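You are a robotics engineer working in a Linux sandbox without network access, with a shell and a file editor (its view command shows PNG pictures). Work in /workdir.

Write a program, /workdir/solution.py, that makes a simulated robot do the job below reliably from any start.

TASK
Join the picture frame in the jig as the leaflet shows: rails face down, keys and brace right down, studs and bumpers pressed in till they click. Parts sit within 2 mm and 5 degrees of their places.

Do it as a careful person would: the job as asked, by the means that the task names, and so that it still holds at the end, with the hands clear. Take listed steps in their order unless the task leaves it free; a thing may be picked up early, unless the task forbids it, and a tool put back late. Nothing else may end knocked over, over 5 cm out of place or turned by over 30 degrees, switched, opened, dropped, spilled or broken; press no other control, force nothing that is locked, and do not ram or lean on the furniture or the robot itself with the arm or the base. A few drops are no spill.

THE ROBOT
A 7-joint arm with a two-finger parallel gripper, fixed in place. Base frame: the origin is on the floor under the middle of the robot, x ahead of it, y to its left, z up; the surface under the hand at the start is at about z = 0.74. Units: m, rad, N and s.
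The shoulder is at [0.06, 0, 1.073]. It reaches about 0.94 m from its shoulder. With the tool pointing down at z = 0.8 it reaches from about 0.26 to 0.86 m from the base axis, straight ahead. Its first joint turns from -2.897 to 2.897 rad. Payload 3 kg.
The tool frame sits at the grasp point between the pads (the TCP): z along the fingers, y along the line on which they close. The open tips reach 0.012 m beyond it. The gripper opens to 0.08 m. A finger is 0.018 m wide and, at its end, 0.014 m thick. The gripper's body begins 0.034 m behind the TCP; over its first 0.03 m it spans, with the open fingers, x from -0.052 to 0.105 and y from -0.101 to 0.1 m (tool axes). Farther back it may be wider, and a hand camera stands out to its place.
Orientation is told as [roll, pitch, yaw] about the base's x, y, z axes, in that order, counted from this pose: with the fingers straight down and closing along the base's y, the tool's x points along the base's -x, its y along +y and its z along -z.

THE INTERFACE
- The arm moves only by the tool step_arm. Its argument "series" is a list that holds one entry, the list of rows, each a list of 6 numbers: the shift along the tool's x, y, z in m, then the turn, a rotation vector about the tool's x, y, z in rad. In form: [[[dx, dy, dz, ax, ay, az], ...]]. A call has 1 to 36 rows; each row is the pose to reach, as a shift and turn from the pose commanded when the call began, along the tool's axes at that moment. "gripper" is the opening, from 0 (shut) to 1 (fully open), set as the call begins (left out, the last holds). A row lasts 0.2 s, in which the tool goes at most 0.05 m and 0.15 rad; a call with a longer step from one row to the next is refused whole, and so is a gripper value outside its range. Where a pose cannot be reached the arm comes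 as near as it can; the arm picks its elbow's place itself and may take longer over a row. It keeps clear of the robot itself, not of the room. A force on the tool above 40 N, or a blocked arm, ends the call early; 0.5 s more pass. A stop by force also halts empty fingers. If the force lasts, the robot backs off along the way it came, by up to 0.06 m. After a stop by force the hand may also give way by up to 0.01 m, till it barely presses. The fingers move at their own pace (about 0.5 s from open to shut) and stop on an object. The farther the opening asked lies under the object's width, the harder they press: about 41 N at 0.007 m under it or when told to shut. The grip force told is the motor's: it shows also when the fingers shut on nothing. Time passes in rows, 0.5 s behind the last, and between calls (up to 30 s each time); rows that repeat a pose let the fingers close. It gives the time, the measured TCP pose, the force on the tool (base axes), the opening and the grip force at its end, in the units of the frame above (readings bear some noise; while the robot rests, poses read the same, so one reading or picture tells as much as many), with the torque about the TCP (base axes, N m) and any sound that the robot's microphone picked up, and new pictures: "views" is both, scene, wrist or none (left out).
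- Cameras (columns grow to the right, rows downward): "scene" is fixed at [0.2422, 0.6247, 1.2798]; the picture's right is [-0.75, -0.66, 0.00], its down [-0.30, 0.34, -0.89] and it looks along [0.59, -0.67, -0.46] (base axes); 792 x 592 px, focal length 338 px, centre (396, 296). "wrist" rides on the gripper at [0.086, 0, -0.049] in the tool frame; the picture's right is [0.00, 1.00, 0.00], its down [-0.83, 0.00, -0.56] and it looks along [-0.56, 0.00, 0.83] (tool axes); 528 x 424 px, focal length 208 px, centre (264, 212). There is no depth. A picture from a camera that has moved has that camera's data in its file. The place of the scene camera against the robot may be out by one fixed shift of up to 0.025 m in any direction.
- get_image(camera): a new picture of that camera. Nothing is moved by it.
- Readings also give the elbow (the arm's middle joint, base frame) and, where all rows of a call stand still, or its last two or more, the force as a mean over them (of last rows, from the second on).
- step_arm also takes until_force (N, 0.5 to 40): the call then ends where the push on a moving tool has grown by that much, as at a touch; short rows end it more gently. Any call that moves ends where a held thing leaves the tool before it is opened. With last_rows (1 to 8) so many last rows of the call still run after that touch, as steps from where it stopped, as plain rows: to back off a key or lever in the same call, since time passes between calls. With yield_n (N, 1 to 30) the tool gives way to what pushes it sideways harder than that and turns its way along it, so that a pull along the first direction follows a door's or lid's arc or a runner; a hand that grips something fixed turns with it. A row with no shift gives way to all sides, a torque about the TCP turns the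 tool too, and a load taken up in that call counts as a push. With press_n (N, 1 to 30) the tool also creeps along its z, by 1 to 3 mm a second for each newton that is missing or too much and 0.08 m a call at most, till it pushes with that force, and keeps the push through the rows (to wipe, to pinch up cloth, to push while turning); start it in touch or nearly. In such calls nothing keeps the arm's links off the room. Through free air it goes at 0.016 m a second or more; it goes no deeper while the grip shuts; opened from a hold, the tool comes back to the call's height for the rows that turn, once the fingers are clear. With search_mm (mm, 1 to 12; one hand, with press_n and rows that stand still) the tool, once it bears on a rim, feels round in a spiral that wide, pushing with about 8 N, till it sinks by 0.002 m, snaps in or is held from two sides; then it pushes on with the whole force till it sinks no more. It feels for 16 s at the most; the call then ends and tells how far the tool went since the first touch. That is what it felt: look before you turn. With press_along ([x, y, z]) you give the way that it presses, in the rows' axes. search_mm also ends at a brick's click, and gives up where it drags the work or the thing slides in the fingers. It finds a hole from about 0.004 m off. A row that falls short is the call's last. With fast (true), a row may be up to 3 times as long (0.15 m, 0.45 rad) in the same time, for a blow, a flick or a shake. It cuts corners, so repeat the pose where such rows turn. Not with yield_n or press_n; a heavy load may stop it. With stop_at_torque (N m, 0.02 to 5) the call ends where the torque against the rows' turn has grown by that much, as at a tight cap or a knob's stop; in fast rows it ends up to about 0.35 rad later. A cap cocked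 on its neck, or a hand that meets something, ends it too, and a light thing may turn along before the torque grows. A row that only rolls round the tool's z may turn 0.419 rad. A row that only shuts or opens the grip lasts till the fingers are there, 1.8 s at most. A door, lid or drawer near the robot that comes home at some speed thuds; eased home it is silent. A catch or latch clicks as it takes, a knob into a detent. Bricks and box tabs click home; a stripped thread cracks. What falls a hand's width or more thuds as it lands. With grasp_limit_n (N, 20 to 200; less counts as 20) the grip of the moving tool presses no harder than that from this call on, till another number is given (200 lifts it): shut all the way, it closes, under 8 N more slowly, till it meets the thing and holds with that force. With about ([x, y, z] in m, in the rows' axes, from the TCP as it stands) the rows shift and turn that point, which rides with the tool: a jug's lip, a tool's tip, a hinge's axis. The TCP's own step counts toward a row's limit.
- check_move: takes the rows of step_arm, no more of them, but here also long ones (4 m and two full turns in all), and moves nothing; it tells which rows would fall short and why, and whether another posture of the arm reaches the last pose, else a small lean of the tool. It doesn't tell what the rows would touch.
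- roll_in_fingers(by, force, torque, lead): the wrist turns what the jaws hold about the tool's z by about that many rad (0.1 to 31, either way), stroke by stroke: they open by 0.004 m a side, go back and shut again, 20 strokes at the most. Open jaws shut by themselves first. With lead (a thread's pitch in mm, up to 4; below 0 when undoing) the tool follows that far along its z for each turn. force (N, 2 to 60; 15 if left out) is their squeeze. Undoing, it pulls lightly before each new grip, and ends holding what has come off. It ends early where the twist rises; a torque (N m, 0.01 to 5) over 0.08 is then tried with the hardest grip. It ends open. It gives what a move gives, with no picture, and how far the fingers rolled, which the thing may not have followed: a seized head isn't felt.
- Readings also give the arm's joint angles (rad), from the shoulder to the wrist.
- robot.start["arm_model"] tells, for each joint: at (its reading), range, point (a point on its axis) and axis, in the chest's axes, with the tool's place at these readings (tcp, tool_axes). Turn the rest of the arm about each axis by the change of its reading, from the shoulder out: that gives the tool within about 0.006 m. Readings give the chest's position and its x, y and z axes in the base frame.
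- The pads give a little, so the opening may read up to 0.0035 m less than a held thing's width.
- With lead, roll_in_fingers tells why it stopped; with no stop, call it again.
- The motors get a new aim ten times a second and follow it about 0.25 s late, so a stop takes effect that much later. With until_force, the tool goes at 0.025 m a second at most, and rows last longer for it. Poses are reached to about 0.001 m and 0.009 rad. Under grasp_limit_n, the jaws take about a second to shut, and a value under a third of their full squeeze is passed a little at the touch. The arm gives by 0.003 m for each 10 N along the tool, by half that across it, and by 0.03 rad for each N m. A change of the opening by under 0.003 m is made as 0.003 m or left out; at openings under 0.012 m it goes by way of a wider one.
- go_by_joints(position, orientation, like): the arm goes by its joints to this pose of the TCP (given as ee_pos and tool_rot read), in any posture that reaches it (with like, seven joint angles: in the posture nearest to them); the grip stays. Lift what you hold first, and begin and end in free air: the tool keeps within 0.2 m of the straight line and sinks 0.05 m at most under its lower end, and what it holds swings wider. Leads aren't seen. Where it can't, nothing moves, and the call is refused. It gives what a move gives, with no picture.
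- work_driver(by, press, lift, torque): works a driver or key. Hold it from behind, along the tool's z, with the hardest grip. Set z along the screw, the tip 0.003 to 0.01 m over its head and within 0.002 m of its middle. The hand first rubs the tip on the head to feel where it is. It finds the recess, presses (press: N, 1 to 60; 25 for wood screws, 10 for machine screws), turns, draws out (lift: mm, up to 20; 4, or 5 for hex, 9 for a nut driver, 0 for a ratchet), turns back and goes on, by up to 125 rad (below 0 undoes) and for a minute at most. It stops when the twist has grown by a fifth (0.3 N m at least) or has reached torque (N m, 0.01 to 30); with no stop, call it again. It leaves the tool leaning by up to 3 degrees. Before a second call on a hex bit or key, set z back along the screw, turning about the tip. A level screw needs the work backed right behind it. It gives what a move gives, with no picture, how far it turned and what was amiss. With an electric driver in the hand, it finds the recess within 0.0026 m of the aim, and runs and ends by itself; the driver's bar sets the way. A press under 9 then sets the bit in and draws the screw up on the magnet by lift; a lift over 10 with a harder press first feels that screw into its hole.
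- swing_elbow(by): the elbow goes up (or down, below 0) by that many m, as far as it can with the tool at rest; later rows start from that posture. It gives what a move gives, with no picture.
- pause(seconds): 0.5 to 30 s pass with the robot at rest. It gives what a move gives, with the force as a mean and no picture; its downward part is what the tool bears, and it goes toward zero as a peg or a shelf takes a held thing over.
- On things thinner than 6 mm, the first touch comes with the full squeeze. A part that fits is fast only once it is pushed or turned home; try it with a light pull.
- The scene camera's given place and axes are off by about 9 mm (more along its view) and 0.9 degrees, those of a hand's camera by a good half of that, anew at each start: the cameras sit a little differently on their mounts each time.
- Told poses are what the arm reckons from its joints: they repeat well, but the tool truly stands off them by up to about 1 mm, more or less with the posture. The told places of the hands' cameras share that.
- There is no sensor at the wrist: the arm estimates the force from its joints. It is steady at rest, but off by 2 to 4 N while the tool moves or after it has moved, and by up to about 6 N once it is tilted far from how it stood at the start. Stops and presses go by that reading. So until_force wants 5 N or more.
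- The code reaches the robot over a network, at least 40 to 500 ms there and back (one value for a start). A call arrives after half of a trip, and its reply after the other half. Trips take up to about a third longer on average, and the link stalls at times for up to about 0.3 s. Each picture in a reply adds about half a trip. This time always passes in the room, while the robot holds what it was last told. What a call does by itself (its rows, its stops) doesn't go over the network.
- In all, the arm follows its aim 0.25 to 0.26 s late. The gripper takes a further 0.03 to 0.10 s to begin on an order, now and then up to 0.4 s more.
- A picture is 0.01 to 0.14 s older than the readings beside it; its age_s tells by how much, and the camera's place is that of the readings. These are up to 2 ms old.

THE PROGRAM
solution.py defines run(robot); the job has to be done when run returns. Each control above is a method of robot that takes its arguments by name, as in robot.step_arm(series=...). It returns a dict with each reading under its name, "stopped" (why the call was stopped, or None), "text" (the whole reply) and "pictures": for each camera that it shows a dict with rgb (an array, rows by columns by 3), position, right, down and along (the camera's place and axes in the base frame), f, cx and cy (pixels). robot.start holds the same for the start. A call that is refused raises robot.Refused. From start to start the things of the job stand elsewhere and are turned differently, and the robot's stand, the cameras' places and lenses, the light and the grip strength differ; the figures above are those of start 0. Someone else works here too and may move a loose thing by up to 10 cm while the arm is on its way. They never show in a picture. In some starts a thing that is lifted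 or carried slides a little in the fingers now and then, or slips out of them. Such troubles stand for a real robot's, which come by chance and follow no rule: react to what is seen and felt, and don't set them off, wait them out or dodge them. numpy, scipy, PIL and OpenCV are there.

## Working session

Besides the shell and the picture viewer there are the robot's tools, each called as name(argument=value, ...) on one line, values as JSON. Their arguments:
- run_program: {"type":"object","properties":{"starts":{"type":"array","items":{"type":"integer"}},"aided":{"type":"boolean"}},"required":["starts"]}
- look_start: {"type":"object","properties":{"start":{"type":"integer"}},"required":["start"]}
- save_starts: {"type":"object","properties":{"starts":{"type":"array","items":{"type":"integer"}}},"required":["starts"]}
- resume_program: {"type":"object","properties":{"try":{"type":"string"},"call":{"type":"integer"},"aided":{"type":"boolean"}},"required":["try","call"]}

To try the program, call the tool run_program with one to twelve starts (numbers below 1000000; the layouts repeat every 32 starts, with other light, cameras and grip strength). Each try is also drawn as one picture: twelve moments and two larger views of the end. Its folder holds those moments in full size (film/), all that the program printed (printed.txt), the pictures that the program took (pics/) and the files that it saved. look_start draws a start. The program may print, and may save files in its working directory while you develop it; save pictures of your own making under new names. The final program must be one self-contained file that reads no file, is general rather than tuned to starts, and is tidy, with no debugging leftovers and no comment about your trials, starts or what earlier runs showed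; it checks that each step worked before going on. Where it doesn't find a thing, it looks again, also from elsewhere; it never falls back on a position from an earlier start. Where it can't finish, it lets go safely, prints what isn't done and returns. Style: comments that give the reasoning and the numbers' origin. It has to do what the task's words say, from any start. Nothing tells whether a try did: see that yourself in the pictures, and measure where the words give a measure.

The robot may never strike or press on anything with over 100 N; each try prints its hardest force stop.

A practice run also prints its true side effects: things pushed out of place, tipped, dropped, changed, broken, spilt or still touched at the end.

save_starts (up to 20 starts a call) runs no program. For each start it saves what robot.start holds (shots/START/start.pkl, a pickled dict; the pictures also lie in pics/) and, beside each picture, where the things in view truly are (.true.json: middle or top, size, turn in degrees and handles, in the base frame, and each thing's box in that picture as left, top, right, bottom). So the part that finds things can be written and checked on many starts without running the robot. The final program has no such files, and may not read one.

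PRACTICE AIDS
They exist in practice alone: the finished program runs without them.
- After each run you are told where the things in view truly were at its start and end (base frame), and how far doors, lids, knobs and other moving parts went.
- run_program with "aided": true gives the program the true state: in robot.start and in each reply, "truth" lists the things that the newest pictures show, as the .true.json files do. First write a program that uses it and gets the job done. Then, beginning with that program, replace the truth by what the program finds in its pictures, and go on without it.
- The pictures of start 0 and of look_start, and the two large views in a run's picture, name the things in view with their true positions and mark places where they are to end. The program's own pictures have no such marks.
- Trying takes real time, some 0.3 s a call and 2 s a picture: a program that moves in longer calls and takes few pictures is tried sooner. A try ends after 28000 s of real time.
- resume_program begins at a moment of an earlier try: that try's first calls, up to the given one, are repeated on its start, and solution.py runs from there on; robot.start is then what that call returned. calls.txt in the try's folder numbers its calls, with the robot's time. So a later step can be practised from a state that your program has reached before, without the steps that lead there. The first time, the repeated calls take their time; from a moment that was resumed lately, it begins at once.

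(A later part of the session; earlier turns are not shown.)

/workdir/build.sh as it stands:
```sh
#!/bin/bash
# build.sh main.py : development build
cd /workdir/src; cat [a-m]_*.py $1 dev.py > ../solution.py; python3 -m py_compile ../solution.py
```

```bash
cd /workdir && cat src/g_job.py
```

```text
# ---------------------------------------------------------------- the job

# Camera places (x, y) from which the board and the table around it are seen.
SURVEY = [(300, 40), (300, -150), (200, -260), (-200, -260), (-330, -140), (-330, 20)]
WIDE_SURVEY = [(0, -40), (450, -60), (450, -260), (0, -330), (-480, -260), (-480, -40),
               (170, 60), (-170, 60)]
TRIES = 14          # for each seat; turning a part over takes two or three


class Job:
    def __init__(self, robot):
        self.arm = Arm(robot)
        self.jig, self.seats, self.loose = Part("jig", np.eye(4), fixed=True), all_seats(), []
        self.lost_at = None     # where a part was last known to be
        self.taken_at = None    # the tool's pose as it closed on the held part
        self.taken_for = None   # the seat that the held part is meant for
        self.blocked = []       # holds on the way to which the fingers met something
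        self.phantoms = []      # small parts that were seen from afar, but not in a close look

    # ------------------------------------------------------------ moving about

    def seated(self):
        return [seat.part for seat in self.seats if seat.part]

    def things(self, but=None):
        return [part for part in [self.jig] + self.seated() + self.loose if part is not but]

    def outline(self, opening):
        """Points over the hand and what it holds, in the tool's frame."""
        arm = self.arm
        finger = FINGER[::3] + (0, max(arm.opening, opening or 0) / 2, 0)
        load = [apply(arm.load[1], arm.load[0].points)] if arm.load else []
        return np.vstack([HAND_BODY, finger, finger * (1, -1, 1)] + load)

    def go(self, goal, opening=None, **options):
        """Up, across and down, no higher than it takes to pass over everything, so that a part
        that slips has little way to fall."""
        arm, relief, points = self.arm, Relief(self.things()), self.outline(opening)
        here = arm.tool
        # A long way also clears whatever may have been put on the board unseen.
        floor = 28 if apart(here, goal) > 25 else TABLE_Z
        for height in range(int(min(here[2, 3], goal[2, 3])), 240, 6):
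            ends = [raised(T, max(height - T[2, 3], 0)) for T in (here, goal)]
            sweep = np.vstack([apply(T, points) for T in ends[:1] + arm.line(*ends, 8.0, 0.06)])
            if sweep[:, 2].min() > floor and relief.clears(sweep, 5, 5) and not near_leaflet(sweep, 0):
                break
        way = [T for T, end in zip(ends, (here, goal)) if T[2, 3] > end[2, 3] + 1]
        # A move that begins under load ends off by as much as the arm gave, so it is repeated.
        for goals in (way + [goal], [goal]):
            arrived = arm.move(*goals, opening=opening, **options)
            self.check_load()
            if not arrived:
                break
            if np.linalg.norm((arm.tool - goal)[:3, 3]) < 4:
                return
        raise Mishap(f"the arm fell short ({arm.stopped})")

    def look_down(self, point, height, yaw, opening=None):
        """A view from `height` above a point, or from as much higher as the hand needs."""
        arm, relief = self.arm, Relief(self.things())
        # What is out of reach is seen aslant, and then has to lie between the fingers.
        for yaw in (yaw, arm.bearing(point)):
            x, y = point[:2] - 8 * np.array([np.cos(yaw), np.sin(yaw)])
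            tool = arm.camera_at(x, y, point[2] + height, yaw)
            if apart(tool @ arm.mount, pose(x, y)) < 0.6 * height:
                break
        points = apply(tool, self.outline(opening))
        lift = np.max(relief.height(points, 5) + 6 - points[:, 2], initial=0)
        self.go(raised(tool, lift), opening, look=True)
        return arm.view()

    def feel(self, goal, force, step=2.0):
        """Goes slowly toward a pose till the push grows by `force`, which has to be 5 or more to
        stand out from the reading's drift.  Returns how far above the pose the tool has stopped."""
        self.arm.move(goal, step=step, until_force=force)
        self.check_load()
        return self.arm.tool[2, 3] - goal[2, 3]

    def check_load(self):
        arm = self.arm
        # No part is as thin as 4.
        if arm.load and ("left the tool" in arm.stopped or arm.opening < 4):
            self.lost_at, arm.load = apply(arm.tool @ arm.load[1], arm.load[0].middle), None
            raise Mishap("the part slipped out of the fingers")

    def rise(self):
        """Goes up clear of everything, empty-handed, and sets the elbow right."""
        arm = self.arm
        if arm.tool[2, 3] < 70:
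            arm.move(raised(arm.tool, 80 - arm.tool[2, 3]))
        x, y = arm.tool[:2, 3]
        if arm.elbow_astray():
            self.go(hand(np.clip(x, -300, 300), np.clip(y, -60, 0), 150, arm.bearing((x, y))))
            arm.raise_elbow()

    # ------------------------------------------------------------ finding

    def missing(self):
        """The names of the parts that are still needed and whose places are unknown."""
        names = [seat.name for seat in self.seats if not seat.part]
        for part in self.loose:
            if part.name in names:
                names.remove(part.name)
        return names

    def look_round(self, places):
        """Views from 270 up, where a key still spans some 15 pixels."""
        views = []
        for x, y in places:
            self.go(self.arm.camera_at(x, y, 270, PI / 2, 0.25), 80, look=True)
            views.append(self.arm.view())
        return views

    def survey(self, views, fallen=True, lenient=False):
        self.loose += find_bars(views, self.missing(), self.things(), fallen)
        self.loose += find_small(views, self.missing(), self.things(), self.phantoms, lenient)

    def get_bearings(self):
        """Finds the jig, the board and the parts."""
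        arm = self.arm
        # A right fit explains nine tenths of the edges; one that sits on wrong edges, about half.
        for least in (0.85, 0.8, 0.75, 0.7):
            find_jig(arm)
            arm.raise_elbow()
            if calibrate(arm, least):
                break
        else:
            raise Stuck("the jig's corners are not to be made out")
        save_state(self)  #D
        views = self.look_round(SURVEY)
        board = find_board(views)
        # The board's far edges are good to some 7 mm only, so a small difference means nothing.
        if np.hypot(*board[:2, 3]) < 14 and abs(heading(board)) < 0.035:
            self.survey(views, fallen=False)
        else:
            arm.base = inv(board) @ arm.base
            self.shift_jig(inv(board))
            save_state(self)  #D

    def shift_jig(self, T):
        change = T @ inv(self.jig.pose)
        for thing in [self.jig] + self.seats + self.seated():
            thing.pose = change @ thing.pose

    def check_jig(self, view):
        """The jig is loose too: if its corners are not where they were, it is looked for."""
        T, found = fit_jig(self.jig.pose, view, self.seated())
        # A single view from the moving hand is good to some 2 mm.
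        if found is None or (found > 0.5 and apart(T, self.jig.pose) < 2.6):
            return
        for shift in (0, 100, -100):
            view = self.look_down(self.jig.middle + (shift, -80, 0), 240, PI / 2)
            score, T = match_corners(view, (-350, -300, 350, 300), 0, 2.0)
            T, found = fit_jig(T, view, self.seated())
            if score > 0.3 and found and found > 0.5:
                if apart(T, self.jig.pose) < 1.5 and abs(heading(inv(T) @ self.jig.pose)) < 0.012:
                    return
                self.shift_jig(T)
                raise Mishap("the jig has moved")
        raise Stuck("the jig is no longer to be seen")

    def find(self, seat):
        """The loose parts for a seat, the nearest first.  One that got lost is looked for at once, as it
        may lie in the way: first round where it was, then everywhere."""
        def parts():
            return [part for part in self.loose if part.name == seat.name]

        if self.lost_at is not None:
            (x, y, _), self.lost_at = self.lost_at, None
            # Its like nearby, known only from afar, would be taken for it; they are found anew too.
            self.loose = [part for part in self.loose if part.seen_close or part not in parts()
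                          or np.hypot(*(part.middle[:2] - (x, y))) > 120]
            views = self.look_round([(x, min(y, 60) - 70), (x + 30, min(y, 60) + 20)])
            # The bars around may have been knocked aside.
            for bar in self.loose:
                if bar.shape.long and np.hypot(*(bar.middle[:2] - (x, y))) < 180:
                    seen = locate_bar([bar.name], *bar.middle[:2], heading(bar.pose), views,
                                      Relief([self.jig]), 14, bar.pose)
                    note("refresh", bar.name, bar.middle, seen.middle, seen.score)  #D
                    bar.pose = seen.pose if seen.score > 0.55 else bar.pose
            self.survey(views)
            if not parts() and np.hypot(*(seat.spot[:2] - (x, y))) < 30 and seat.tries % 3:
                # Stuck halfway into its seat, a part shows only in a close look.
                self.loose.append(Part(seat.name, raised(seat.pose, 8)))
        if not parts():
            # It may have been mistaken for another part, now and then even in a close look.
            self.loose = [part for part in self.loose if part.seen_close and seat.tries % 3]
            self.survey(self.look_round(SURVEY))
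        if not parts():
            self.survey(self.look_round(WIDE_SURVEY), lenient=True)
        if not parts():
            self.phantoms = []
            raise Mishap(f"no {seat.name} is to be seen")
        return sorted(parts(), key=lambda part: apart(part.pose, seat.pose))

    def relocate(self, part, views, reach):
        """Corrects a loose part's pose from close views; one that is gone is forgotten."""
        x, y, _ = part.middle
        relief = Relief([thing for thing in self.things(part) if thing.shape.long])
        # Parts that look alike from afar are told apart now.
        alike = next((names for names in (LONG_RAILS, ("key", "stud")) if part.name in names), [part.name])
        names = [name for name in alike if any(seat.name == name and not seat.part for seat in self.seats)]
        if part.shape.long:
            seen = locate_bar(names, x, y, heading(part.pose), views, relief, reach, part.pose)
        else:
            seen = locate_small(names, x, y, views, relief, reach, part)
        note("relocate", part.name, part.middle, "->", seen.name, seen.middle, np.degrees(heading(seen.pose)), "up %.3f" % seen.pose[2, 2], seen.score)  #D
        # A part in full view scores about 0.7, and bare ground 0.1.  Brass blurs its own edges.
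        if seen.score < (0.3 if seen.name == "stud" else 0.42):
            self.loose.remove(part)
            self.lost_at = part.middle
            self.phantoms += [part] * (not part.shape.long)
            raise Mishap(f"the {part.name} is not where it was")
        name = part.name
        for other in self.loose:
            if other.name == seen.name != name and name in LONG_RAILS:
                other.name, other.shape = name, part.shape
        vars(part).update(vars(seen), seen_close=True)
        # Two parts in one place are one part that was found twice.
        self.loose = [other for other in self.loose if other is part or not overlap(part, other)]
        if seen.name != name:
            raise Mishap(f"what looked like a {name} is a {seen.name}")

    # ------------------------------------------------------------ taking and holding

    def choose_hold(self, part, seat):
        """The best hold on a part, or None, and whether it leads straight to the seat."""
        planner = Planner(self.arm, self.things(part), self.blocked)
        hold = planner.direct(part, seat)
        direct = hold is not None
        if not direct and not planner.topple(part):
            hold = planner.indirect(part)
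        if hold: note("hold", part.name, "direct" if direct else "indirect", twist(hold.held)[:3], "yaw", np.degrees(self.arm.wrist_yaw(hold.tool)), "tilt", np.degrees(np.arcsin(hold.tool[2, 0])), "open", hold.opening, "cost", hold.cost)  #D
        return hold, direct

    def drag_free(self, part):
        """Tips over a part that can't be taken as it lies, or draws it away from its neighbours."""
        arm, planner = self.arm, Planner(self.arm, self.things(part))
        plan = planner.topple(part) or planner.drag(part)
        if plan:
            tool, shift = plan
            note("drag", part.name, tool[:3, 3], shift)  #D
            self.go(raised(tool, 15), 0)
            if self.feel(raised(tool, -4), 5, 1.5) > 0.5:
                # The rubber tips grip better than the board does.
                steps = np.linspace(0, 1, int(np.linalg.norm(shift) / 3) + 2)
                arm.run([pose(*s * shift) @ arm.tool for s in steps], press_n=6, until_force=15)
            arm.move(raised(arm.tool, 30), step=10)
        self.blocked, self.lost_at = [], part.middle
        self.loose.remove(part)
        if not plan:
            # What seems to be in the way may not be there, so the whole spot is looked at afresh.
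            self.loose = [other for other in self.loose if np.linalg.norm(other.middle - part.middle) > 60]
            raise Mishap(f"there is no room or reach for taking the {part.name}")

    def take(self, parts, seat):
        """Picks up one of some parts, or sets one free.  Returns whether the hand now holds a
        part that can go straight to the seat."""
        arm = self.arm
        for part in parts:
            if hold := self.choose_hold(part, seat)[0]:
                break
        else:
            part = parts[seat.tries % len(parts)]
        top = np.r_[part.middle[:2], apply(part.pose, part.shape.vertices)[:, 2].max()]
        # Long parts are seen from higher up and from over their end, to get them in whole.
        yaw, long = yaw_of(hold.tool) if hold else arm.bearing(top), part.shape.long
        back = (part.shape.high[0] - 22) * long * np.array([np.cos(yaw), np.sin(yaw), 0])
        views = [self.look_down(top - back, 150 if long else 95, yaw, 80)]
        self.relocate(part, views, 8)
        hold = self.choose_hold(part, seat)[0]
        if hold is None:
            self.drag_free(part)
            return False
        # The last look is from right over the hold.
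        self.go(raised(hold.tool, 30), look=True)
        self.relocate(part, views + [arm.view()], 3)
        hold, direct = self.choose_hold(part, seat)
        if hold is None:
            self.drag_free(part)
            return False
        self.grip(part, hold, top[2])
        self.taken_for = seat
        arm.move(raised(arm.tool, 12), step=6, look=direct)
        self.check_load()
        if direct:
            self.check_hold(part.name, arm.view())
        return direct
< truncated lines 291-304 >
...r the part's width.
        if not (-4.5 < arm.opening - hold.width < 2 if hold.sure else 9 < arm.opening < hold.width + 2):
            self.let_go(hold.opening)
            raise Mishap(f"the fingers missed the {part.name}")
        # Closing has centred and squared the part; the rest follows from the hand's true pose.
        off = twist(inv(arm.tool) @ hold.tool) * (1, 0, 1, 0, 1, 0)
        arm.load, self.taken_at = (part.shape, untwist(off) @ hold.held), arm.tool
        self.loose.remove(part)

    def let_go(self, opening):
        """Opens just so far, as the neighbours are close, and draws the fingers up."""
        arm = self.arm
        arm.load = None
        arm.move(arm.tool, opening=opening, rest=3)
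        arm.move(raised(arm.tool, 25), step=10)

    def check_hold(self, name, view):
        """Sees whether the held part has slid between the pads, and if so where it is now."""
        shape, held = self.arm.load
        T = locate_held(name, held, view)
        change = twist(pose(z=-5) @ T @ inv(held) @ pose(z=5))  #D
        note("in hand", name, 1.0, change[:3], np.degrees(change[3:]), true_hold(self.arm, name))  #D
        self.arm.load = shape, T

    def lay_down(self):
        """Lays the held part on free board, so that it can be taken afresh."""
        arm, held, seat = self.arm, self.arm.load[1], self.taken_for
        stop = Planner(arm, self.things()).rest_stop(seat.name, held, arm.opening, seat, arm.tool[:2, 3])
        tool, laid = stop or (self.taken_at, self.taken_at @ held)
        note("lay down", seat.name, stop is not None, tool[:3, 3], np.degrees(arm.wrist_yaw(tool)), np.degrees(np.arcsin(tool[2, 0])))  #D
        self.go(raised(tool, 12))
        self.feel(raised(tool, -0.3), 6, 1.5)
        self.let_go(arm.opening + (14 if stop else 6))
        self.loose.append(Part(seat.name, laid))

    # ------------------------------------------------------------ fitting

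    def orient(self, seat):
        """Chooses among the ways in which a symmetric part can go into its seat."""
        arm, (shape, held) = self.arm, self.arm.load
        # A part that sits deeper in the fingers than planned is let go a little higher.
        target = raised(seat.entry, 2.2)
        way = Planner(arm, self.things()).delivery(seat.name, held, arm.opening + 1, target)
        if way is None:
            raise Mishap(f"held so, the {seat.name} can't be brought to its place")
        arm.load = shape, held @ inv(way[1])

    def aim(self, target, proud):
        """The tool's pose that brings the held part `proud` mm over a place."""
        return raised(target, proud) @ inv(self.arm.load[1])

    def hover(self, target, proud):
        """Brings the held part exactly over a place.  The joints stick within a millimetre of
        their aim, so the move is repeated with what is left of the error."""
        arm, goal, corners = self.arm, self.aim(target, proud), self.arm.load[0].vertices
        self.go(raised(goal, 6))
        for lift in (2.5, 0, 0, 0, 0):
            arm.move(raised(goal, lift), step=2, rest=1)
            self.check_load()
            error = apply(arm.tool @ arm.load[1], corners) - apply(target, corners)
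            note("  hover", lift, np.hypot(*error.T[:2]).max())  #D
            if not lift and np.hypot(*error.T[:2]).max() < 0.35:
                break

    def measure_rails(self, view, near):
        """Corrects the poses of the seated rails from their edges near a point."""
        self.check_jig(view)
        for seat in self.seats[:4]:
            shape, T = seat.part.shape, seat.part.pose
            close = np.linalg.norm(apply(T, shape.points) - near, axis=1) < 45
            # Two mitres meet in one line, which tells nothing of either.
            x, y = np.abs(shape.points[:, 0]), shape.points[:, 1]
            close &= np.abs(x + y + 13.5 - shape.high[0]) > 0.5
            # The wider search is for a rail that has been pushed about in the jig.
            fits = [fit_edges(shape, T, [view], (0.8, 0.8, 0.02, 1e-4, 1e-4, 0.003), reaches, select=close)
                    for reaches in ((3, 2, 1.5), (7, 4, 2, 1.5))]
            T, found, count = max(fits, key=lambda fit: round(fit[1], 1))
            if count > 8:  #D
                note("  rail", seat.name, twist(inv(seat.pose) @ T)[:2], 1e3 * twist(inv(seat.pose) @ T)[5], found, count)  #D
            if count > 8 and found > 0.5:
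                seat.part.pose = T
            elif count > 15 and found < 0.3:
                raise Mishap(f"the {seat.name} is not to be made out in the jig")

    def place_of(self, seat):
        """A seat as it truly lies, from the rails that form it."""
        if seat.name == "brace":
            near, far = (apply(rail.part.pose, (0, 7, 0)) for rail in self.seats[:2])
            return flat(*(near + far)[:2] / 2, FRAME_Z, np.arctan2(*(far - near)[1::-1]))
        rails = [rail for rail in self.seats[:4] if np.min(np.linalg.norm(
            apply(rail.pose, rail.part.shape.points)[:, :2] - seat.pose[:2, 3], axis=1)) < 8]
        moved = [twist(inv(seat.pose) @ rail.part.pose @ inv(rail.pose) @ seat.pose) for rail in rails]
        note("  place", *[m[:2] for m in moved])  #D
        return seat.pose @ untwist(np.mean(moved, 0) * (1, 1, 0, 0, 0, 1))

    def fit_rail(self, seat):
        """Sets a rail down in the jig.  It is carried 27 over its place, its own height and 6 more."""
        arm = self.arm
        self.go(self.aim(seat.pose, 27), look=True)
        self.check_hold(seat.name, arm.view())
        self.check_jig(arm.view())
        # A short rail comes down outside its place, clear of the mitres, to just over the jig's
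        # corners.  Sliding inward, its mitres then set the long rails right.
        outside = seat.pose @ pose(y=-4 if seat.name == "short rail" else 0)
        self.go(self.aim(outside, 27), rest=1)
        if self.feel(self.aim(outside, 11.5), 8) < 2:
            self.feel(self.aim(seat.pose, 11.5), 10, 1.0)
            self.feel(self.aim(seat.pose, -1.5), 10, 1.5)
        note("rail at", twist(inv(seat.pose) @ arm.tool @ arm.load[1]), arm.reply["contact_force"])  #D
        if (arm.tool @ arm.load[1])[2, 3] > FRAME_Z + seat.proud:
            raise Mishap(f"the {seat.name} caught on its way down")
        self.let_go(arm.opening + 8)

    def search_in(self, entry):
        """Lowers a small part into its hole, feeling round for it if need be.  Returns how far
        above `entry` the tool has stayed."""
        arm = self.arm
        if self.feel(entry, 7, 1.0) > 1.5:
            arm.run([arm.tool] * 3, press_n=8, search_mm=3, press_along=(-arm.tool[2, :3]).tolist())
            self.check_load()
            note("searched", arm.tool[2, 3] - entry[2, 3], (arm.tool - entry)[:2, 3], arm.stopped[:40])  #D
        return arm.tool[2, 3] - entry[2, 3]

    def ease_in(self, entry):
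        """The same for the brace, which has to enter two pockets at once.

        The pads keep it level against some 0.25 N m only.  The 8 N of the robot's own search
        would tip one end in and wedge it, so it is rubbed round with half of that.
        """
        arm, count = self.arm, np.arange(97)
        push = float(np.clip(arm.reply["contact_force"][2] + 3.5, 2, 8))
        # A spiral out to 2.5 mm whose turns lie 0.5 mm apart, less than the play in the pockets.
        spiral = 0.25 * np.sqrt(count) * np.exp(3.2j * np.sqrt(count))
        left = self.feel(entry, 5, 1.0)
        for first in range(0, 96, 12):
            # On top of the rails it is 12 mm above `entry`.
            if left < 8:
                break
            steps = spiral[first + 1:first + 13] - spiral[first]
            arm.run([pose(step.real, step.imag) @ arm.tool for step in steps], press_n=push,
                    press_along=(-arm.tool[2, :3]).tolist())
            self.check_load()
            left = arm.tool[2, 3] - entry[2, 3]
            note("searched", left, (arm.tool - entry)[:2, 3])  #D
        return self.feel(raised(arm.tool, -left), 7, 1.0) if 1.5 < left < 8 else left

    def fit_inlay(self, seat):
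        """Sets a key, the brace, a stud or a bumper well into its place and lets it go."""
        arm, depth = self.arm, 9 if SHAPES[seat.name].round else 14
        if seat.name == "brace":
            self.go(self.aim(seat.pose, depth + 12), look=True)
            view = arm.view()
        else:
            view = self.look_down(seat.spot, 85, yaw_of(self.aim(seat.pose, 0)))
            self.measure_rails(view, seat.spot)
            if seat.tries > 1 and sits(seat, view):
                seat.in_doubt = True
                raise Mishap(f"there is a {seat.name} in that place already")
        self.check_hold(seat.name, view)
        target = self.place_of(seat)
        self.hover(target, depth + 1.5)
        entry = self.aim(target, seat.proud)
        if seat.name != "brace":
            tips = entry[2, 3] - tip_drop(np.arcsin(entry[2, 0]))
            entry = raised(entry, np.clip(FRAME_Z + 1 - tips, 0, 2.2))
        left = self.ease_in(entry) if seat.name == "brace" else self.search_in(entry)
        note("left", seat.name, left, twist(inv(entry) @ arm.tool)[:2], true_hold(self.arm, seat.name))  #D
        if left > 1.5:
            arm.move(raised(arm.tool, 20), step=5, look=True)
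            self.check_load()
            self.check_hold(seat.name, arm.view())
            raise Mishap(f"the {seat.name} did not find its way in")
        self.let_go(arm.opening + 6)

    def press(self, seat):
        """Presses a part home with the shut fingertips, a stud or bumper till it clicks.
        Returns whether it is down."""
        arm, clicks = self.arm, SHAPES[seat.name].round
        tool = hand(*seat.spot[:2], seat.pose[2, 3] + TIP, heading(self.jig.pose) + PI / 2)
        self.go(raised(tool, seat.proud + 11), 0)
        height = self.feel(raised(tool, -3), 6, 1.5) - 3
        note("touch", height)  #D
        # Higher up lies something that is not in its place; lower down the place is empty.
        if not -2.2 < height < seat.proud + 4:
            return False
        # Pressing straight down, the arm also pushes away from its base with a third of the force,
        # which would shift the rails in the jig and twist the keys.  A lean of 10 degrees cancels that.
        bearing = arm.bearing(seat.spot)
        along = -np.array([0.18 * np.cos(bearing), 0.18 * np.sin(bearing), 0.984]) @ tool[:3, :3]
        # Push fits take up to 30 N.  The told height is good to half a millimetre, so the harder
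        # press is for what is surely proud.
        for force in (24, 30, 30) if clicks else (15, 30):
            if not arm.clicked if clicks else height > (0.3 if force < 20 else 0.7):
                arm.run([arm.tool] * 10, press_n=force, press_along=along.tolist())
                height = arm.tool[2, 3] - tool[2, 3]
                note("pressed", force, height, arm.reply["contact_force"], arm.clicked)  #D
        arm.move(raised(arm.tool, 30), step=6)
        return height < (1.6 if clicks and arm.clicked else 1)

    def look_at_seat(self, seat):
        return self.look_down(seat.spot, 100, heading(self.jig.pose) + PI / 2, 80)

    def fill(self, seat):
        """One try at getting a part into its seat."""
        arm = self.arm
        again, seat.in_doubt = seat.in_doubt and sits(seat, self.look_at_seat(seat)), False
        if not again:
            parts = self.find(seat)
            if seat.name == "brace":
                for spot in apply(seat.pose, [(-65, 0, 0), (65, 0, 0)]):
                    self.measure_rails(self.look_down(spot, 85, heading(seat.pose), 80), spot)
            if not self.take(parts, seat):
                return
            self.orient(seat)
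            arm.clicked = False
            (self.fit_rail if "rail" in seat.name else self.fit_inlay)(seat)
        seat.part, spot = Part(seat.name, seat.pose, fixed=True), seat.spot
        try:
            down, view = self.press(seat), self.look_at_seat(seat)
            self.check_jig(view)
            if not (sits(seat, view) and down):
                raise Mishap(f"the {seat.name} does not sit right")
        except Mishap:
            seat.part, seat.in_doubt, self.lost_at = None, not again, spot
            raise
        self.lost_at, self.blocked, self.phantoms = None, [], []

    def inspect(self):
        """Looks over the whole frame, and closely at what seems amiss.  A seat whose part has
        gone counts as empty again."""
        views = [self.look_down(apply(self.jig.pose, (x, -65, FRAME_Z)), 150,
                                heading(self.jig.pose) + PI / 2, 80) for x in (-55, 55)]
        self.check_jig(views[1])
        for seat in self.seats:
            if seat.part and not sits(seat, views[int(apply(inv(self.jig.pose), seat.spot)[0] > 0)]):
                if not sits(seat, self.look_at_seat(seat)):
                    seat.part, self.lost_at = None, seat.spot
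                    raise Mishap(f"the {seat.name} is no longer in its place")

    def work(self):
        """Fills the seats in their order, trying again after each mishap."""
        arm, ready = self.arm, False
        ready = resumed(self)  #D
        for _ in range(80):
            seat = next((seat for seat in self.seats if not seat.part), None)
            try:
                if seat:
                    seat.tries += 1
                    if seat.tries > TRIES:
                        raise Stuck(f"the {seat.name} would not go in")
                if not ready:
                    self.get_bearings()
                    ready = True
                checkpoint(self)  #D
                if arm.load:
                    self.lay_down()
                self.rise()
                # Repeated trouble may come from a part that was fitted before.
                if not seat or seat.tries % 4 == 0:
                    self.inspect()
                if not seat:
                    return
                self.fill(seat)
            # A fit that breaks down on a poor picture is also mended by another look.
            except (Mishap, ValueError, cv2.error) as mishap:
                note("MISHAP", mishap, "" if isinstance(mishap, Mishap) else _tb.format_exc())  #D
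                print(f"Trying again: {mishap}.")
        raise Stuck("too much has gone wrong")

    def withdraw(self):
        """Sets down what is held and takes the hand away."""
        arm = self.arm
        if arm.load:
            self.go(raised(self.taken_at, 12))
            self.feel(self.taken_at, 6)
            self.let_go(arm.opening + 6)
        arm.move(raised(arm.tool, max(150 - arm.tool[2, 3], 1)))


def run(robot):
    job = Job(robot)
    try:
        job.work()
    except (Stuck, Mishap) as trouble:
        print(f"Giving up: {trouble}.  Not done:", ", ".join(s.name for s in job.seats if not s.part))
    try:
        job.withdraw()
    except Mishap as mishap:
        print(f"The hand could not withdraw: {mishap}.")
```

View /workdir/runs/031_start124/film.png

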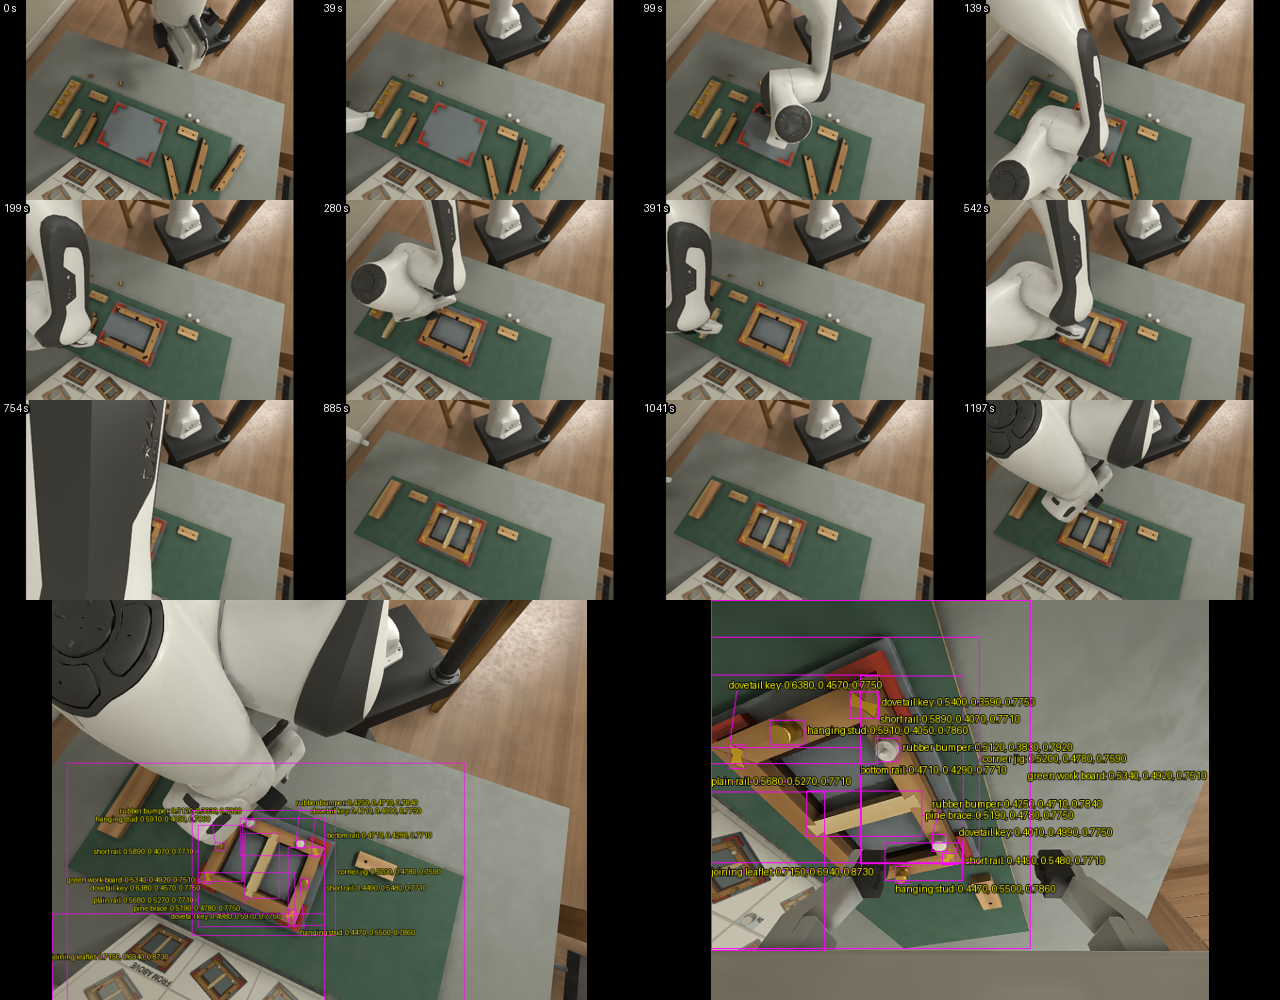

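```bash
cd /workdir && ls runs/031_start124/pics/*.png | awk -F/ '{print $NF}' | awk -F_ '$1>=270 && $1<=345' | tr '\n' ' '; cat tile.py; cat resume.py
```

```text
272_wrist.png 273_wrist.png 274_wrist.png 286_wrist.png 287_wrist.png 292_wrist.png 293_wrist.png 307_wrist.png 308_wrist.png 309_wrist.png 314_wrist.png 315_wrist.png 327_wrist.png 328_wrist.png 329_wrist.png 332_wrist.png 333_wrist.png 334_wrist.png 336_wrist.png 341_wrist.png 342_wrist.png """tile.py run:call[:x,y,z][:size] ... -> /tmp/m.png"""
from off import *
tiles = []; cache = {}
for a in sys.argv[1:]:
    p = a.split(':'); run = p[0]
    if run not in cache: cache[run] = load(run)
    arm, L, st, view = cache[run]; v = view(int(p[1]))
    size = int(p[3]) if len(p) > 3 else 110
    c = v.project(np.array(p[2].split(','), float)) if len(p) > 2 and p[2] not in ('', 'h') else np.array([264., 290.]) if len(p) > 2 and p[2] == 'h' else None
    if c is None: im = cv2.resize(bgr(v), (400, 320), interpolation=cv2.INTER_AREA)
    else: im = cv2.resize(cv2.getRectSubPix(bgr(v), (size, size), tuple(c)), (320, 320), interpolation=cv2.INTER_CUBIC)
    cv2.putText(im, run[9:] + ':' + p[1], (3, 14), 0, 0.5, (255, 255, 0), 1); tiles.append(im)
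rows = [np.hstack(tiles[i:i + 4]) for i in range(0, len(tiles), 4)]; W = max(r.shape[1] for r in rows)
cv2.imwrite('/tmp/m.png', np.vstack([np.pad(r, ((0, 0), (0, W - r.shape[1]), (0, 0))) for r in rows]))
"""resume.py RUN CALL: dev build that goes on from that checkpoint"""
import pickle, sys, subprocess
run, call = sys.argv[1], int(sys.argv[2])
subprocess.run(['/workdir/build.sh'] + sys.argv[3:])
ck = pickle.load(open(f'/workdir/runs/{run}/ck.pkl', 'rb'))
if call not in ck: raise SystemExit(str(sorted(ck)))
s = pickle.load(open(f'/workdir/runs/{run}/log.pkl', 'rb'))[0]
keep = {k: s[k] for k in ('arm_model', 'chest position', 'chest axes')}
keep['pictures'] = {c: {**p, 'rgb': p['rgb'][:2, :2]} for c, p in s['pictures'].items()}
open('/workdir/solution.py', 'a').write(f'\nRESUME = _pickle.loads({pickle.dumps((call, ck[call], keep))!r})\n')
```

```bash
cd /workdir && cat src/e_find.py
```

```text
# ---------------------------------------------------------------- finding the parts

WORK_AREA = (-680, -420, 620, 420)      # x0, y0, x1, y1: the board and the table round it


class Part:
    """A thing at a pose.  One that is `fixed` can't be expected to give way."""

    def __init__(self, name, T, score=1.0, fixed=False):
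        self.name, self.shape, self.pose, self.score = name, SHAPES[name], T, score
        self.fixed, self.seen_close = fixed, False

    @property
    def middle(self):
        return apply(self.pose, self.shape.middle)


class Relief:
    """Height map of the fixed things and of some parts, a cell a millimetre."""

    def __init__(self, parts):
        x0, y0, x1, y1 = WORK_AREA
        self.origin = np.array([x0, y0])
        self.top = np.full((y1 - y0, x1 - x0), TABLE_Z, np.float32)
        self._grown = {}
        for shape in (BOARD, BLOCKS):
            self._add(shape, np.eye(4))
        for part in parts:
            self._add(part.shape, part.pose)

    def _add(self, shape, T):
        for k, corners in enumerate(shape.corners):
            corners = apply(T, corners) - (*self.origin, 0)
            left, top = np.maximum(np.int32(corners[:, :2].min(0)) - 1, 0)
            right, bottom = np.maximum(np.int32(corners[:, :2].max(0)) + 3, 0)
            window = self.top[top:bottom, left:right]
            if not window.size:
                continue
            covered = shape.paint(np.zeros(window.shape, np.uint8), k, corners[:, :2] - (left, top))
            # It lies under the upper faces of the box round it.
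            height, (v, u) = corners[:, 2].max(), np.indices(window.shape)
            for normal in (T[:3, :3] * np.sign(T[2, :3])).T:
                if 0.1 < normal[2] < 0.99999:
                    height = np.minimum(height, ((corners @ normal).max() - (u + left) * normal[0]
                                                 - (v + top) * normal[1]) / normal[2])
            np.maximum(window, height, out=window, where=covered > 0, casting="unsafe")

    def height(self, points, margin=0):
        """The greatest height within `margin` of each point."""
        if margin not in self._grown:
            brush = cv2.getStructuringElement(cv2.MORPH_ELLIPSE, (2 * margin + 1,) * 2)
            self._grown[margin] = cv2.dilate(self.top, brush)
        cells = np.clip(np.rint(points[..., :2] - self.origin), 0, np.array(self.top.shape[::-1]) - 1)
        return self._grown[margin][np.int32(cells[..., 1]), np.int32(cells[..., 0])]

    def clears(self, points, margin, gap):
        return np.all(self.height(points, margin) < points[:, 2] - gap)

    def room(self, tool, opening):
        """How many mm the fingers have to spare sideways; 0 if any of the hand would touch."""
        body = apply(tool, HAND_BODY)
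        if not self.clears(body, 5, 2) or near_leaflet(body, 0):
            return 0
        finger = FINGER + (0, opening / 2, 0)
        fingers = apply(tool, np.vstack([finger, finger * (1, -1, 1)]))
        return next((margin for margin in (5, 3, 2, 1) if self.clears(fingers, margin, 0.8)), 0)

    def lay(self, shape, T, off_centre=0.0, rolls=True):
        """The pose in which a bar comes to rest if it is let down from T: its weight lowest.
        Unless it `rolls`, it only tips along its length."""
        grid = np.array(list(itertools.product(*(
            np.linspace(a + 1, b - 1, n) for a, b, n in zip(shape.low, shape.high, (58, 7, 4))))))
        points = apply(T, grid[shape.contains(grid)])
        frame = flat(*apply(T, shape.middle + (off_centre, 0, 0)), heading(T))
        if rolls:
            points = points[points[:, 2] < points[:, 2].min() + 0.5]
        lift = self.height(points) - points[:, 2] + 1
        arms = np.c_[np.ones(len(points)), apply(inv(frame), points)[:, :2]]
        z, along, across = optimize.linprog([1, 0, 0], -arms, -lift, bounds=[
            (None, None), (-0.3, 0.3), (-0.3 * rolls, 0.3 * rolls)]).x
        return frame @ pose(z=z, turn=(across, -along, 0)) @ inv(frame) @ T


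def near_leaflet(points, margin):
    """Whether points come within 5 mm of the leaflet, were it shifted sideways by `margin`."""
    x, y, z = points.T
    face = np.minimum(TABLE_Z + (y + margin / 5 - LEAFLET_Y) * LEAFLET_SLOPE, LEAFLET_Z)
    return np.any((np.abs(x) < LEAFLET_X + 5 + margin) & (z < face + 5))


def resting(name, x, y, z, yaw, attitude):
    """Pose of a part, turned by `attitude` from its proper way up, on level ground at z."""
    shape = SHAPES[name]
    T = flat(x, y, 0, yaw) @ attitude @ pose(*-shape.middle)
    return raised(T, z - apply(T, shape.vertices)[:, 2].min())


UPRIGHT, LYING, ON_SIDE, UPSIDE_DOWN = np.eye(4), pitched(-PI / 2), rolled(PI / 2), pitched(PI)
LEANING = pitched(-0.93)        # a bumper may rest on its rim and the tip of its pin


def shifts_within(reach, step, axes=((1, 0, 0), (0, 1, 0))):
    steps = np.arange(-int(reach / step), int(reach / step) + 1) * step
    return np.array(list(itertools.product(steps, steps))) @ np.array(axes, float)


def best_fit(guesses, views, reach, count=4):
    """The likeliest among (name, pose) guesses, each tried within `reach` and then refined."""
    scale = np.mean([view.eye[2] / view.f for view in views])
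    shifts, tried = shifts_within(reach, max(2 * scale, reach / 8)), []
    for name, T in guesses:
        scores = likeness(name, T, views, shifts, blur=2.2)
        tried.append((scores.max(), name, pose(*shifts[scores.argmax()]) @ T))
    parts = []
    for _, name, T in sorted(tried, key=lambda t: -t[0]):
        if sum(part.name == name for part in parts) < count:
            T = refine(name, T, views)
            parts.append(Part(name, T, likeness(name, T, views)[0]))
    note("  fit", *['%s %.2f %.1f,' % (p.name[:3], p.score, p.pose[2, 2]) for p in parts])  #D
    return max(parts, key=lambda part: part.score)


def refine(name, T, views):
    """A resting part's pose is free on the ground; its height and lean are nearly known."""
    upward = np.abs(T[2, :3]) > 0.7
    leaning = np.abs(T[2, :3]).max() < 0.9995
    shift = np.where(upward, 2.0 if leaning else 0.5, 3.0)
    turn = np.where(upward, 0.15, 0.12 if leaning else 0.004)
    if SHAPES[name].round:
        turn[2] = 1e-4
    elif SHAPES[name].long and leaning:
        turn[1:] = np.where(upward[1:], 0.15, 0.04)
    return fit_edges(SHAPES[name], T, views, np.r_[shift, turn], (4, 2.5, 1.5, 1.5), False)[0]


def locate_bar(names, x, y, yaw, views, relief, reach, last=None, fallen=False):
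    """A rail or the brace about there, either way round, or in its `last` known pose."""
    name, shape, lays = names[0], SHAPES[names[0]], []
    yaws = [yaw] if name == "brace" else [yaw, yaw + PI]

    def best_of(poses):
        turns = np.arange(-2, 3) * reach / 400
        return best_fit([(name, T @ pose(turn=a * T[2, :3])) for T in poses for a in turns], views, reach)

    for yaw in yaws:
        # Over an edge a bar may have tipped either way.
        ways = [relief.lay(shape, resting(name, x, y, 0, yaw, UPRIGHT), off) for off in (-reach, reach)]
        lays += ways[:1 if np.allclose(*ways, atol=0.01) else 2]
    if name == "brace" and relief.height(np.array([x, y]), 5) >= PLATE_Z:
        # In the jig it may lie across the rails, or with one end sunk in a pocket.
        lays += [flat(x, y, FRAME_Z + 14 - 65 * abs(tilt), yaw) @ pitched(tilt)
                 for tilt in (0, -0.09, 0.09)]
    fits = [best_of(lays)]
    if last is not None and last[2, 2] < 0.9995:
        fits.append(best_of([last]))
    if fallen and 0.15 < fits[0].score < 0.8:
        # One that has fallen among others may lie rolled by any angle.
        lays = [relief.lay(shape, resting(name, x, y, 0, yaw, rolled(k * PI / 8)), rolls=False)
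                for yaw in yaws for k in (range(-3, 5) if name == "brace" else range(-6, 7))]
        # Those may have given way under it.
        sunk = [raised(T, -6) for T in lays if apply(T, shape.vertices)[:, 2].min() > 3]
        fits.append(best_of(lays + sunk))
    # The plain guess stands unless another fits clearly better.
    part = max(fits, key=lambda fit: fit.score + 0.04 * (fit is fits[0]))
    if len(names) > 1:
        part.name = "bottom rail" if has_holes(part.pose, views) else "plain rail"
        part.shape = SHAPES[part.name]
    return part


def has_holes(T, views):
    """Whether a long rail shows dark spots where the bottom rail has its holes."""
    darkness = []
    for view, hole in itertools.product(views, SHAPES["bottom rail"].holes):
        points = apply(T, np.c_[np.vstack([circle(1.5, 8), circle(8, 8)]) + hole, np.zeros(16)])
        if view.sees(points).all():
            u, v = np.int32(view.project(points) + 0.5).T
            light = view.tints()[2][v, u]
            darkness.append(np.median(light[8:]) - light[:8].mean())
    note("  holes", np.array(darkness))  #D
    # The wood's grain varies by less than that fifth.
    return len(darkness) > 0 and np.mean(darkness) > 0.2


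def locate_small(names, x, y, views, relief, reach, last=None):
    """A key, stud or bumper about there, whichever way up.  For a close look at a known part,
    `last` is that part."""
    levels = np.unique(np.round(relief.height(shifts_within(reach, reach / 2) + (x, y, 0))))

    def guesses(name, ways):
        return [(name, resting(name, x, y, z, yaw, attitude)) for z in levels for attitude, yaw in ways]

    def round_about(attitudes, count, span=2 * PI):
        return list(itertools.product(attitudes, np.arange(count) * span / count))

    plain, aslant = [(last.name, last.pose)] if last and last.seen_close else [], []
    for name in names:
        if name == "key":
            plain += guesses(name, round_about((UPRIGHT, ON_SIDE, LYING), 12, PI))
            tilts = [turn(k * PI / 8) for turn in (pitched, rolled) for k in (1, 2, 3)]
        else:
            plain += guesses(name, [(UPRIGHT, 0), (UPSIDE_DOWN, 0)] + round_about([LYING], 30)
                             + round_about([LEANING] * (name == "bumper"), 20))
            plain += [(name, resting(name, *hole, HOLDER_Z - 9, 0, UPRIGHT)) for hole in HOLDER_HOLES
                      if np.hypot(x - hole[0], y - hole[1]) < reach + 4]
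            tilts = [pitched(k * PI / 9) for k in range(1, 9)]
        aslant += guesses(name, round_about(tilts, 18))
    part = best_fit(plain, views, reach, 6)
    # Next to a step it may be propped up at any angle.
    if last and part.score < 0.58:
        other = best_fit(aslant, views, reach, 6)
        part = other if other.score > part.score + 0.08 else part
    return part


def locate_held(name, held, view):
    """A held part's pose in the tool's frame.

    Between the pads it can only shift in their plane and turn about the line between them.
    One view hardly tells how far off it is, so a slide is taken to go downward, unless the
    camera looks that way.  The pads' grooves keep a round part from turning.
    """
    shape, tool = SHAPES[name], view.tool
    middle = tool @ pose(z=5)
    ray, down = -apply(inv(middle), view.eye), -tool[2, :3]
    ray, down = np.arctan2(ray[0], ray[2]), np.arctan2(down[0], down[2])
    pivot = middle @ pitched(down if abs(np.sin(down - ray)) > 0.5 else ray + PI / 2)
    shifts, tried = np.arange(-6, 12, 0.5)[:, None] * pivot[:3, 2], []
    for turn in [0] if shape.round else np.arange(-12, 13) * (0.015 if shape.long else 0.05):
        T = pivot @ pitched(turn) @ inv(pivot) @ tool @ held
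        scores = likeness(name, T, [view], shifts, 2.0, held=True)
        tried.append((scores.max() - 0.1 * abs(turn), pose(*shifts[scores.argmax()]) @ T))
    spread = (0.7 if shape.long else 0.1, 0.2, 3, 0.003, 0.003 if shape.round else 0.1, 0.003)
    poses = [tool @ held] + [fit_edges(shape, T, [view], spread, rim_only=False, held=True, pivot=pivot)[0]
                             for T in (tool @ held, max(tried, key=lambda t: t[0])[1])]
    scores = [likeness(name, T, [view], held=True)[0] for T in poses]
    # The more a pose differs from the expected one, the better it has to fit.
    best = np.argmax(np.subtract(scores, (0, 0.12, 0.25)))
    note("  held", np.array(scores), best)  #D
    return inv(tool) @ poses[best]


def seen_from_above(views, images, z, cell, known):
    """The mean of the views' images on a plane, without what the known things cover.

    Steep views count most, since they show things of any height at their true place.
    """
    x, y = np.meshgrid(np.arange(WORK_AREA[0], WORK_AREA[2], cell),
                       np.arange(WORK_AREA[1], WORK_AREA[3], cell))
    total, weight = 0, 0
    for view, image in zip(views, images):
        hidden = sum(np.float32(view.silhouette(*thing)) for thing in known) + np.zeros(image.shape)
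        cv2.fillConvexPoly(hidden, cv2.convexHull(np.int32(view.project(LEAFLET).clip(-1e4, 1e4))), 1)
        hidden = np.float32(cv2.dilate(hidden, np.ones((3, 3))) > 0)
        laid, valid = view.from_above(image, WORK_AREA, z, cell)
        valid *= 1 - view.from_above(hidden, WORK_AREA, z, cell)[0]
        slant = np.hypot(x - view.eye[0], y - view.eye[1]) / view.eye[2]
        valid = valid * (slant < 1.5) / (1 + slant ** 2) ** 3
        total, weight = total + laid * valid, weight + valid
    return np.float32(total / (weight + 1e-6)), np.float32(weight > 0.01)


def peaks(score, cell, least, spacing, count):
    """Places (x, y, row, column) of the highest separate maxima of a map of the work area."""
    score, found = score.copy(), []
    while len(found) < count and score.max() > least:
        row, column = np.unravel_index(score.argmax(), score.shape)
        found.append((WORK_AREA[0] + cell * column, WORK_AREA[1] + cell * row, row, column))
        cv2.circle(score, (int(column), int(row)), int(spacing / cell), -1, -1)
    return found


def find_board(views):
    """The green board's pose, which is the working frame unless the jig has been moved."""
    green, valid = seen_from_above(views, [view.colour("green") for view in views], 0, 5.0, [])
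    angles = np.radians(np.arange(-30, 31))
    score, angle = match_outline(green, valid, [BOARD.prisms[0][0]], 5.0, angles, 25)
    x, y, row, column = peaks(score, 5.0, -2, 5, 1)[0]
    T, found, _ = fit_edges(BOARD, flat(x, y, 0, angle[row, column]), views,
                            (5, 5, 0.01, 1e-4, 1e-4, 0.02), (5, 3, 1.5))
    note("board", twist(T)[:2], np.degrees(heading(T)), score.max(), found)  #D
    return T if found > 0.5 else np.eye(4)


def nearest_views(views, x, y, count=3):
    point = np.array([[x, y, 10.0]])
    seeing = [view for view in views if view.sees(point, 10)[0]] or views
    return sorted(seeing, key=lambda view: np.linalg.norm(view.eye - point))[:count]


def overlap(part, other):
    """Whether a good deal of a part would lie inside another."""
    if not (part.shape.long or other.shape.long):
        return np.linalg.norm(part.middle - other.middle) < 11      # none is thinner than that
    if not part.shape.long:
        return False
    line = part.shape.middle + np.linspace(-0.8, 0.8, 17)[:, None] * (part.shape.high[0], 0, 0)
    return other.shape.contains(apply(inv(other.pose) @ part.pose, line)).mean() > 0.2


def cover(parts, names=PARTS):
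    return [(part.shape, part.pose) for part in parts if part.name in names]


def find_bars(views, wanted, known, fallen):
    """Looks for the wanted rails and brace (names, with repeats) in views from high up.  If some
    may have `fallen`, they are looked for in every attitude."""
    wanted, found = list(wanted), []
    # The second round is for bars that touch or lie on those of the first.
    for least in (0.55, 0.4):
        wood, valid = seen_from_above(views, [view.colour("wood") for view in views], 16, 3.0,
                                      cover(known + found) + [(BLOCKS, np.eye(4))])
        relief, bars = Relief(known + found), []
        for kind in (LONG_RAILS, ("short rail",), ("brace",)):
            if not (names := [name for name in kind if name in wanted]):
                continue
            angles = np.radians(np.arange(0, 180 if "brace" in kind else 360, 4))
            score, angle = match_outline(wood, valid, [SHAPES[kind[0]].prisms[0][0]], 3.0, angles, 14)
            for x, y, row, column in peaks(score, 3.0, 0.3, 45, 7):
                bars.append(locate_bar(names, x, y, angle[row, column], nearest_views(views, x, y),
                                       relief, 10, fallen=fallen))
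        # Long goes before short, as a short outline also matches a piece of a longer part.
        for bar in sorted(bars, key=lambda bar: -bar.score - bar.shape.high[0] / 400):
            if bar.name in LONG_RAILS and bar.name not in wanted:
                bar = Part(LONG_RAILS[bar.name == LONG_RAILS[0]], bar.pose, bar.score)
            if bar.name in wanted and bar.score > least and not any(overlap(bar, other) for other in found):
                note("found", bar.name, bar.middle, np.degrees(heading(bar.pose)), "up %.2f" % bar.pose[2, 2], bar.score, True)  #D
                wanted.remove(bar.name)
                found.append(bar)
    return found


def find_small(views, wanted, known, phantoms, lenient):
    """The same for keys, studs and bumpers, but not where two `phantoms` have been."""
    wanted, found, relief = list(wanted), [], Relief(known)
    # Glinting brass shows no clean edges from afar; the jig's bright edges look half like a bumper.
    least = {"key": 0.45, "stud": 0.1, "bumper": 0.4 if lenient else 0.6}
    # Rails have spots of their own, so only a part that is nowhere else is looked for on them.
    for kind, on_rails in itertools.product((("key", "stud"), ("bumper",)), (False, True)):
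        if not (names := [name for name in kind if name in wanted]):
            continue
        images = [view.bright_spots() if "bumper" in kind else view.colour("yellow") for view in views]
        spots = seen_from_above(views, images, 12, 2.0, cover(known + found, kind if on_rails else PARTS))[0]
        # Keeps blobs of about a part's size.
        spots = cv2.GaussianBlur(spots, (0, 0), 2.5)
        spots -= cv2.GaussianBlur(spots, (0, 0), 8)
        parts = [locate_small(names, x, y, nearest_views(views, x, y, 2), relief, 9)
                 for x, y, _, _ in peaks(spots, 2.0, 0.25 if on_rails else 0.08, 20, 10)]
        for part in sorted(parts, key=lambda part: -part.score):
            if sum(overlap(part, other) for other in phantoms) > 1:
                continue
            # Keys are matt and fit well, so a yellow thing that fits badly is a stud.
            if part.name == "key" and (part.score < 0.5 or "key" not in wanted) and "stud" in wanted:
                T = resting("stud", *part.middle[:2], relief.height(part.middle), 0, LYING)
                part = Part("stud", T, min(part.score, 0.2))
            if part.name in wanted and part.score > least[part.name]:
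                note("found", part.name, part.middle, np.degrees(heading(part.pose)), "up %.2f" % part.pose[2, 2], part.score, True)  #D
                wanted.remove(part.name)
                found.append(part)
    return found
```

```bash
cd /workdir && cat > /tmp/mont.py <<'E'
import cv2, sys, numpy as np
run=sys.argv[1]; ims=[]
for c in sys.argv[2:]:
    im=cv2.imread(f'/workdir/runs/{run}/pics/{int(c):03d}_wrist.png')
    cv2.putText(im,c,(3,16),0,0.6,(255,255,0),2); ims.append(im)
while len(ims)%3: ims.append(np.zeros_like(ims[0]))
cv2.imwrite('/tmp/m.png',np.vstack([np.hstack(ims[i:i+3]) for i in range(0,len(ims),3)]))
E
python3 /tmp/mont.py 031_start124 273 274 286 287 292 293 307 308 309
```

```text
(no output)
```

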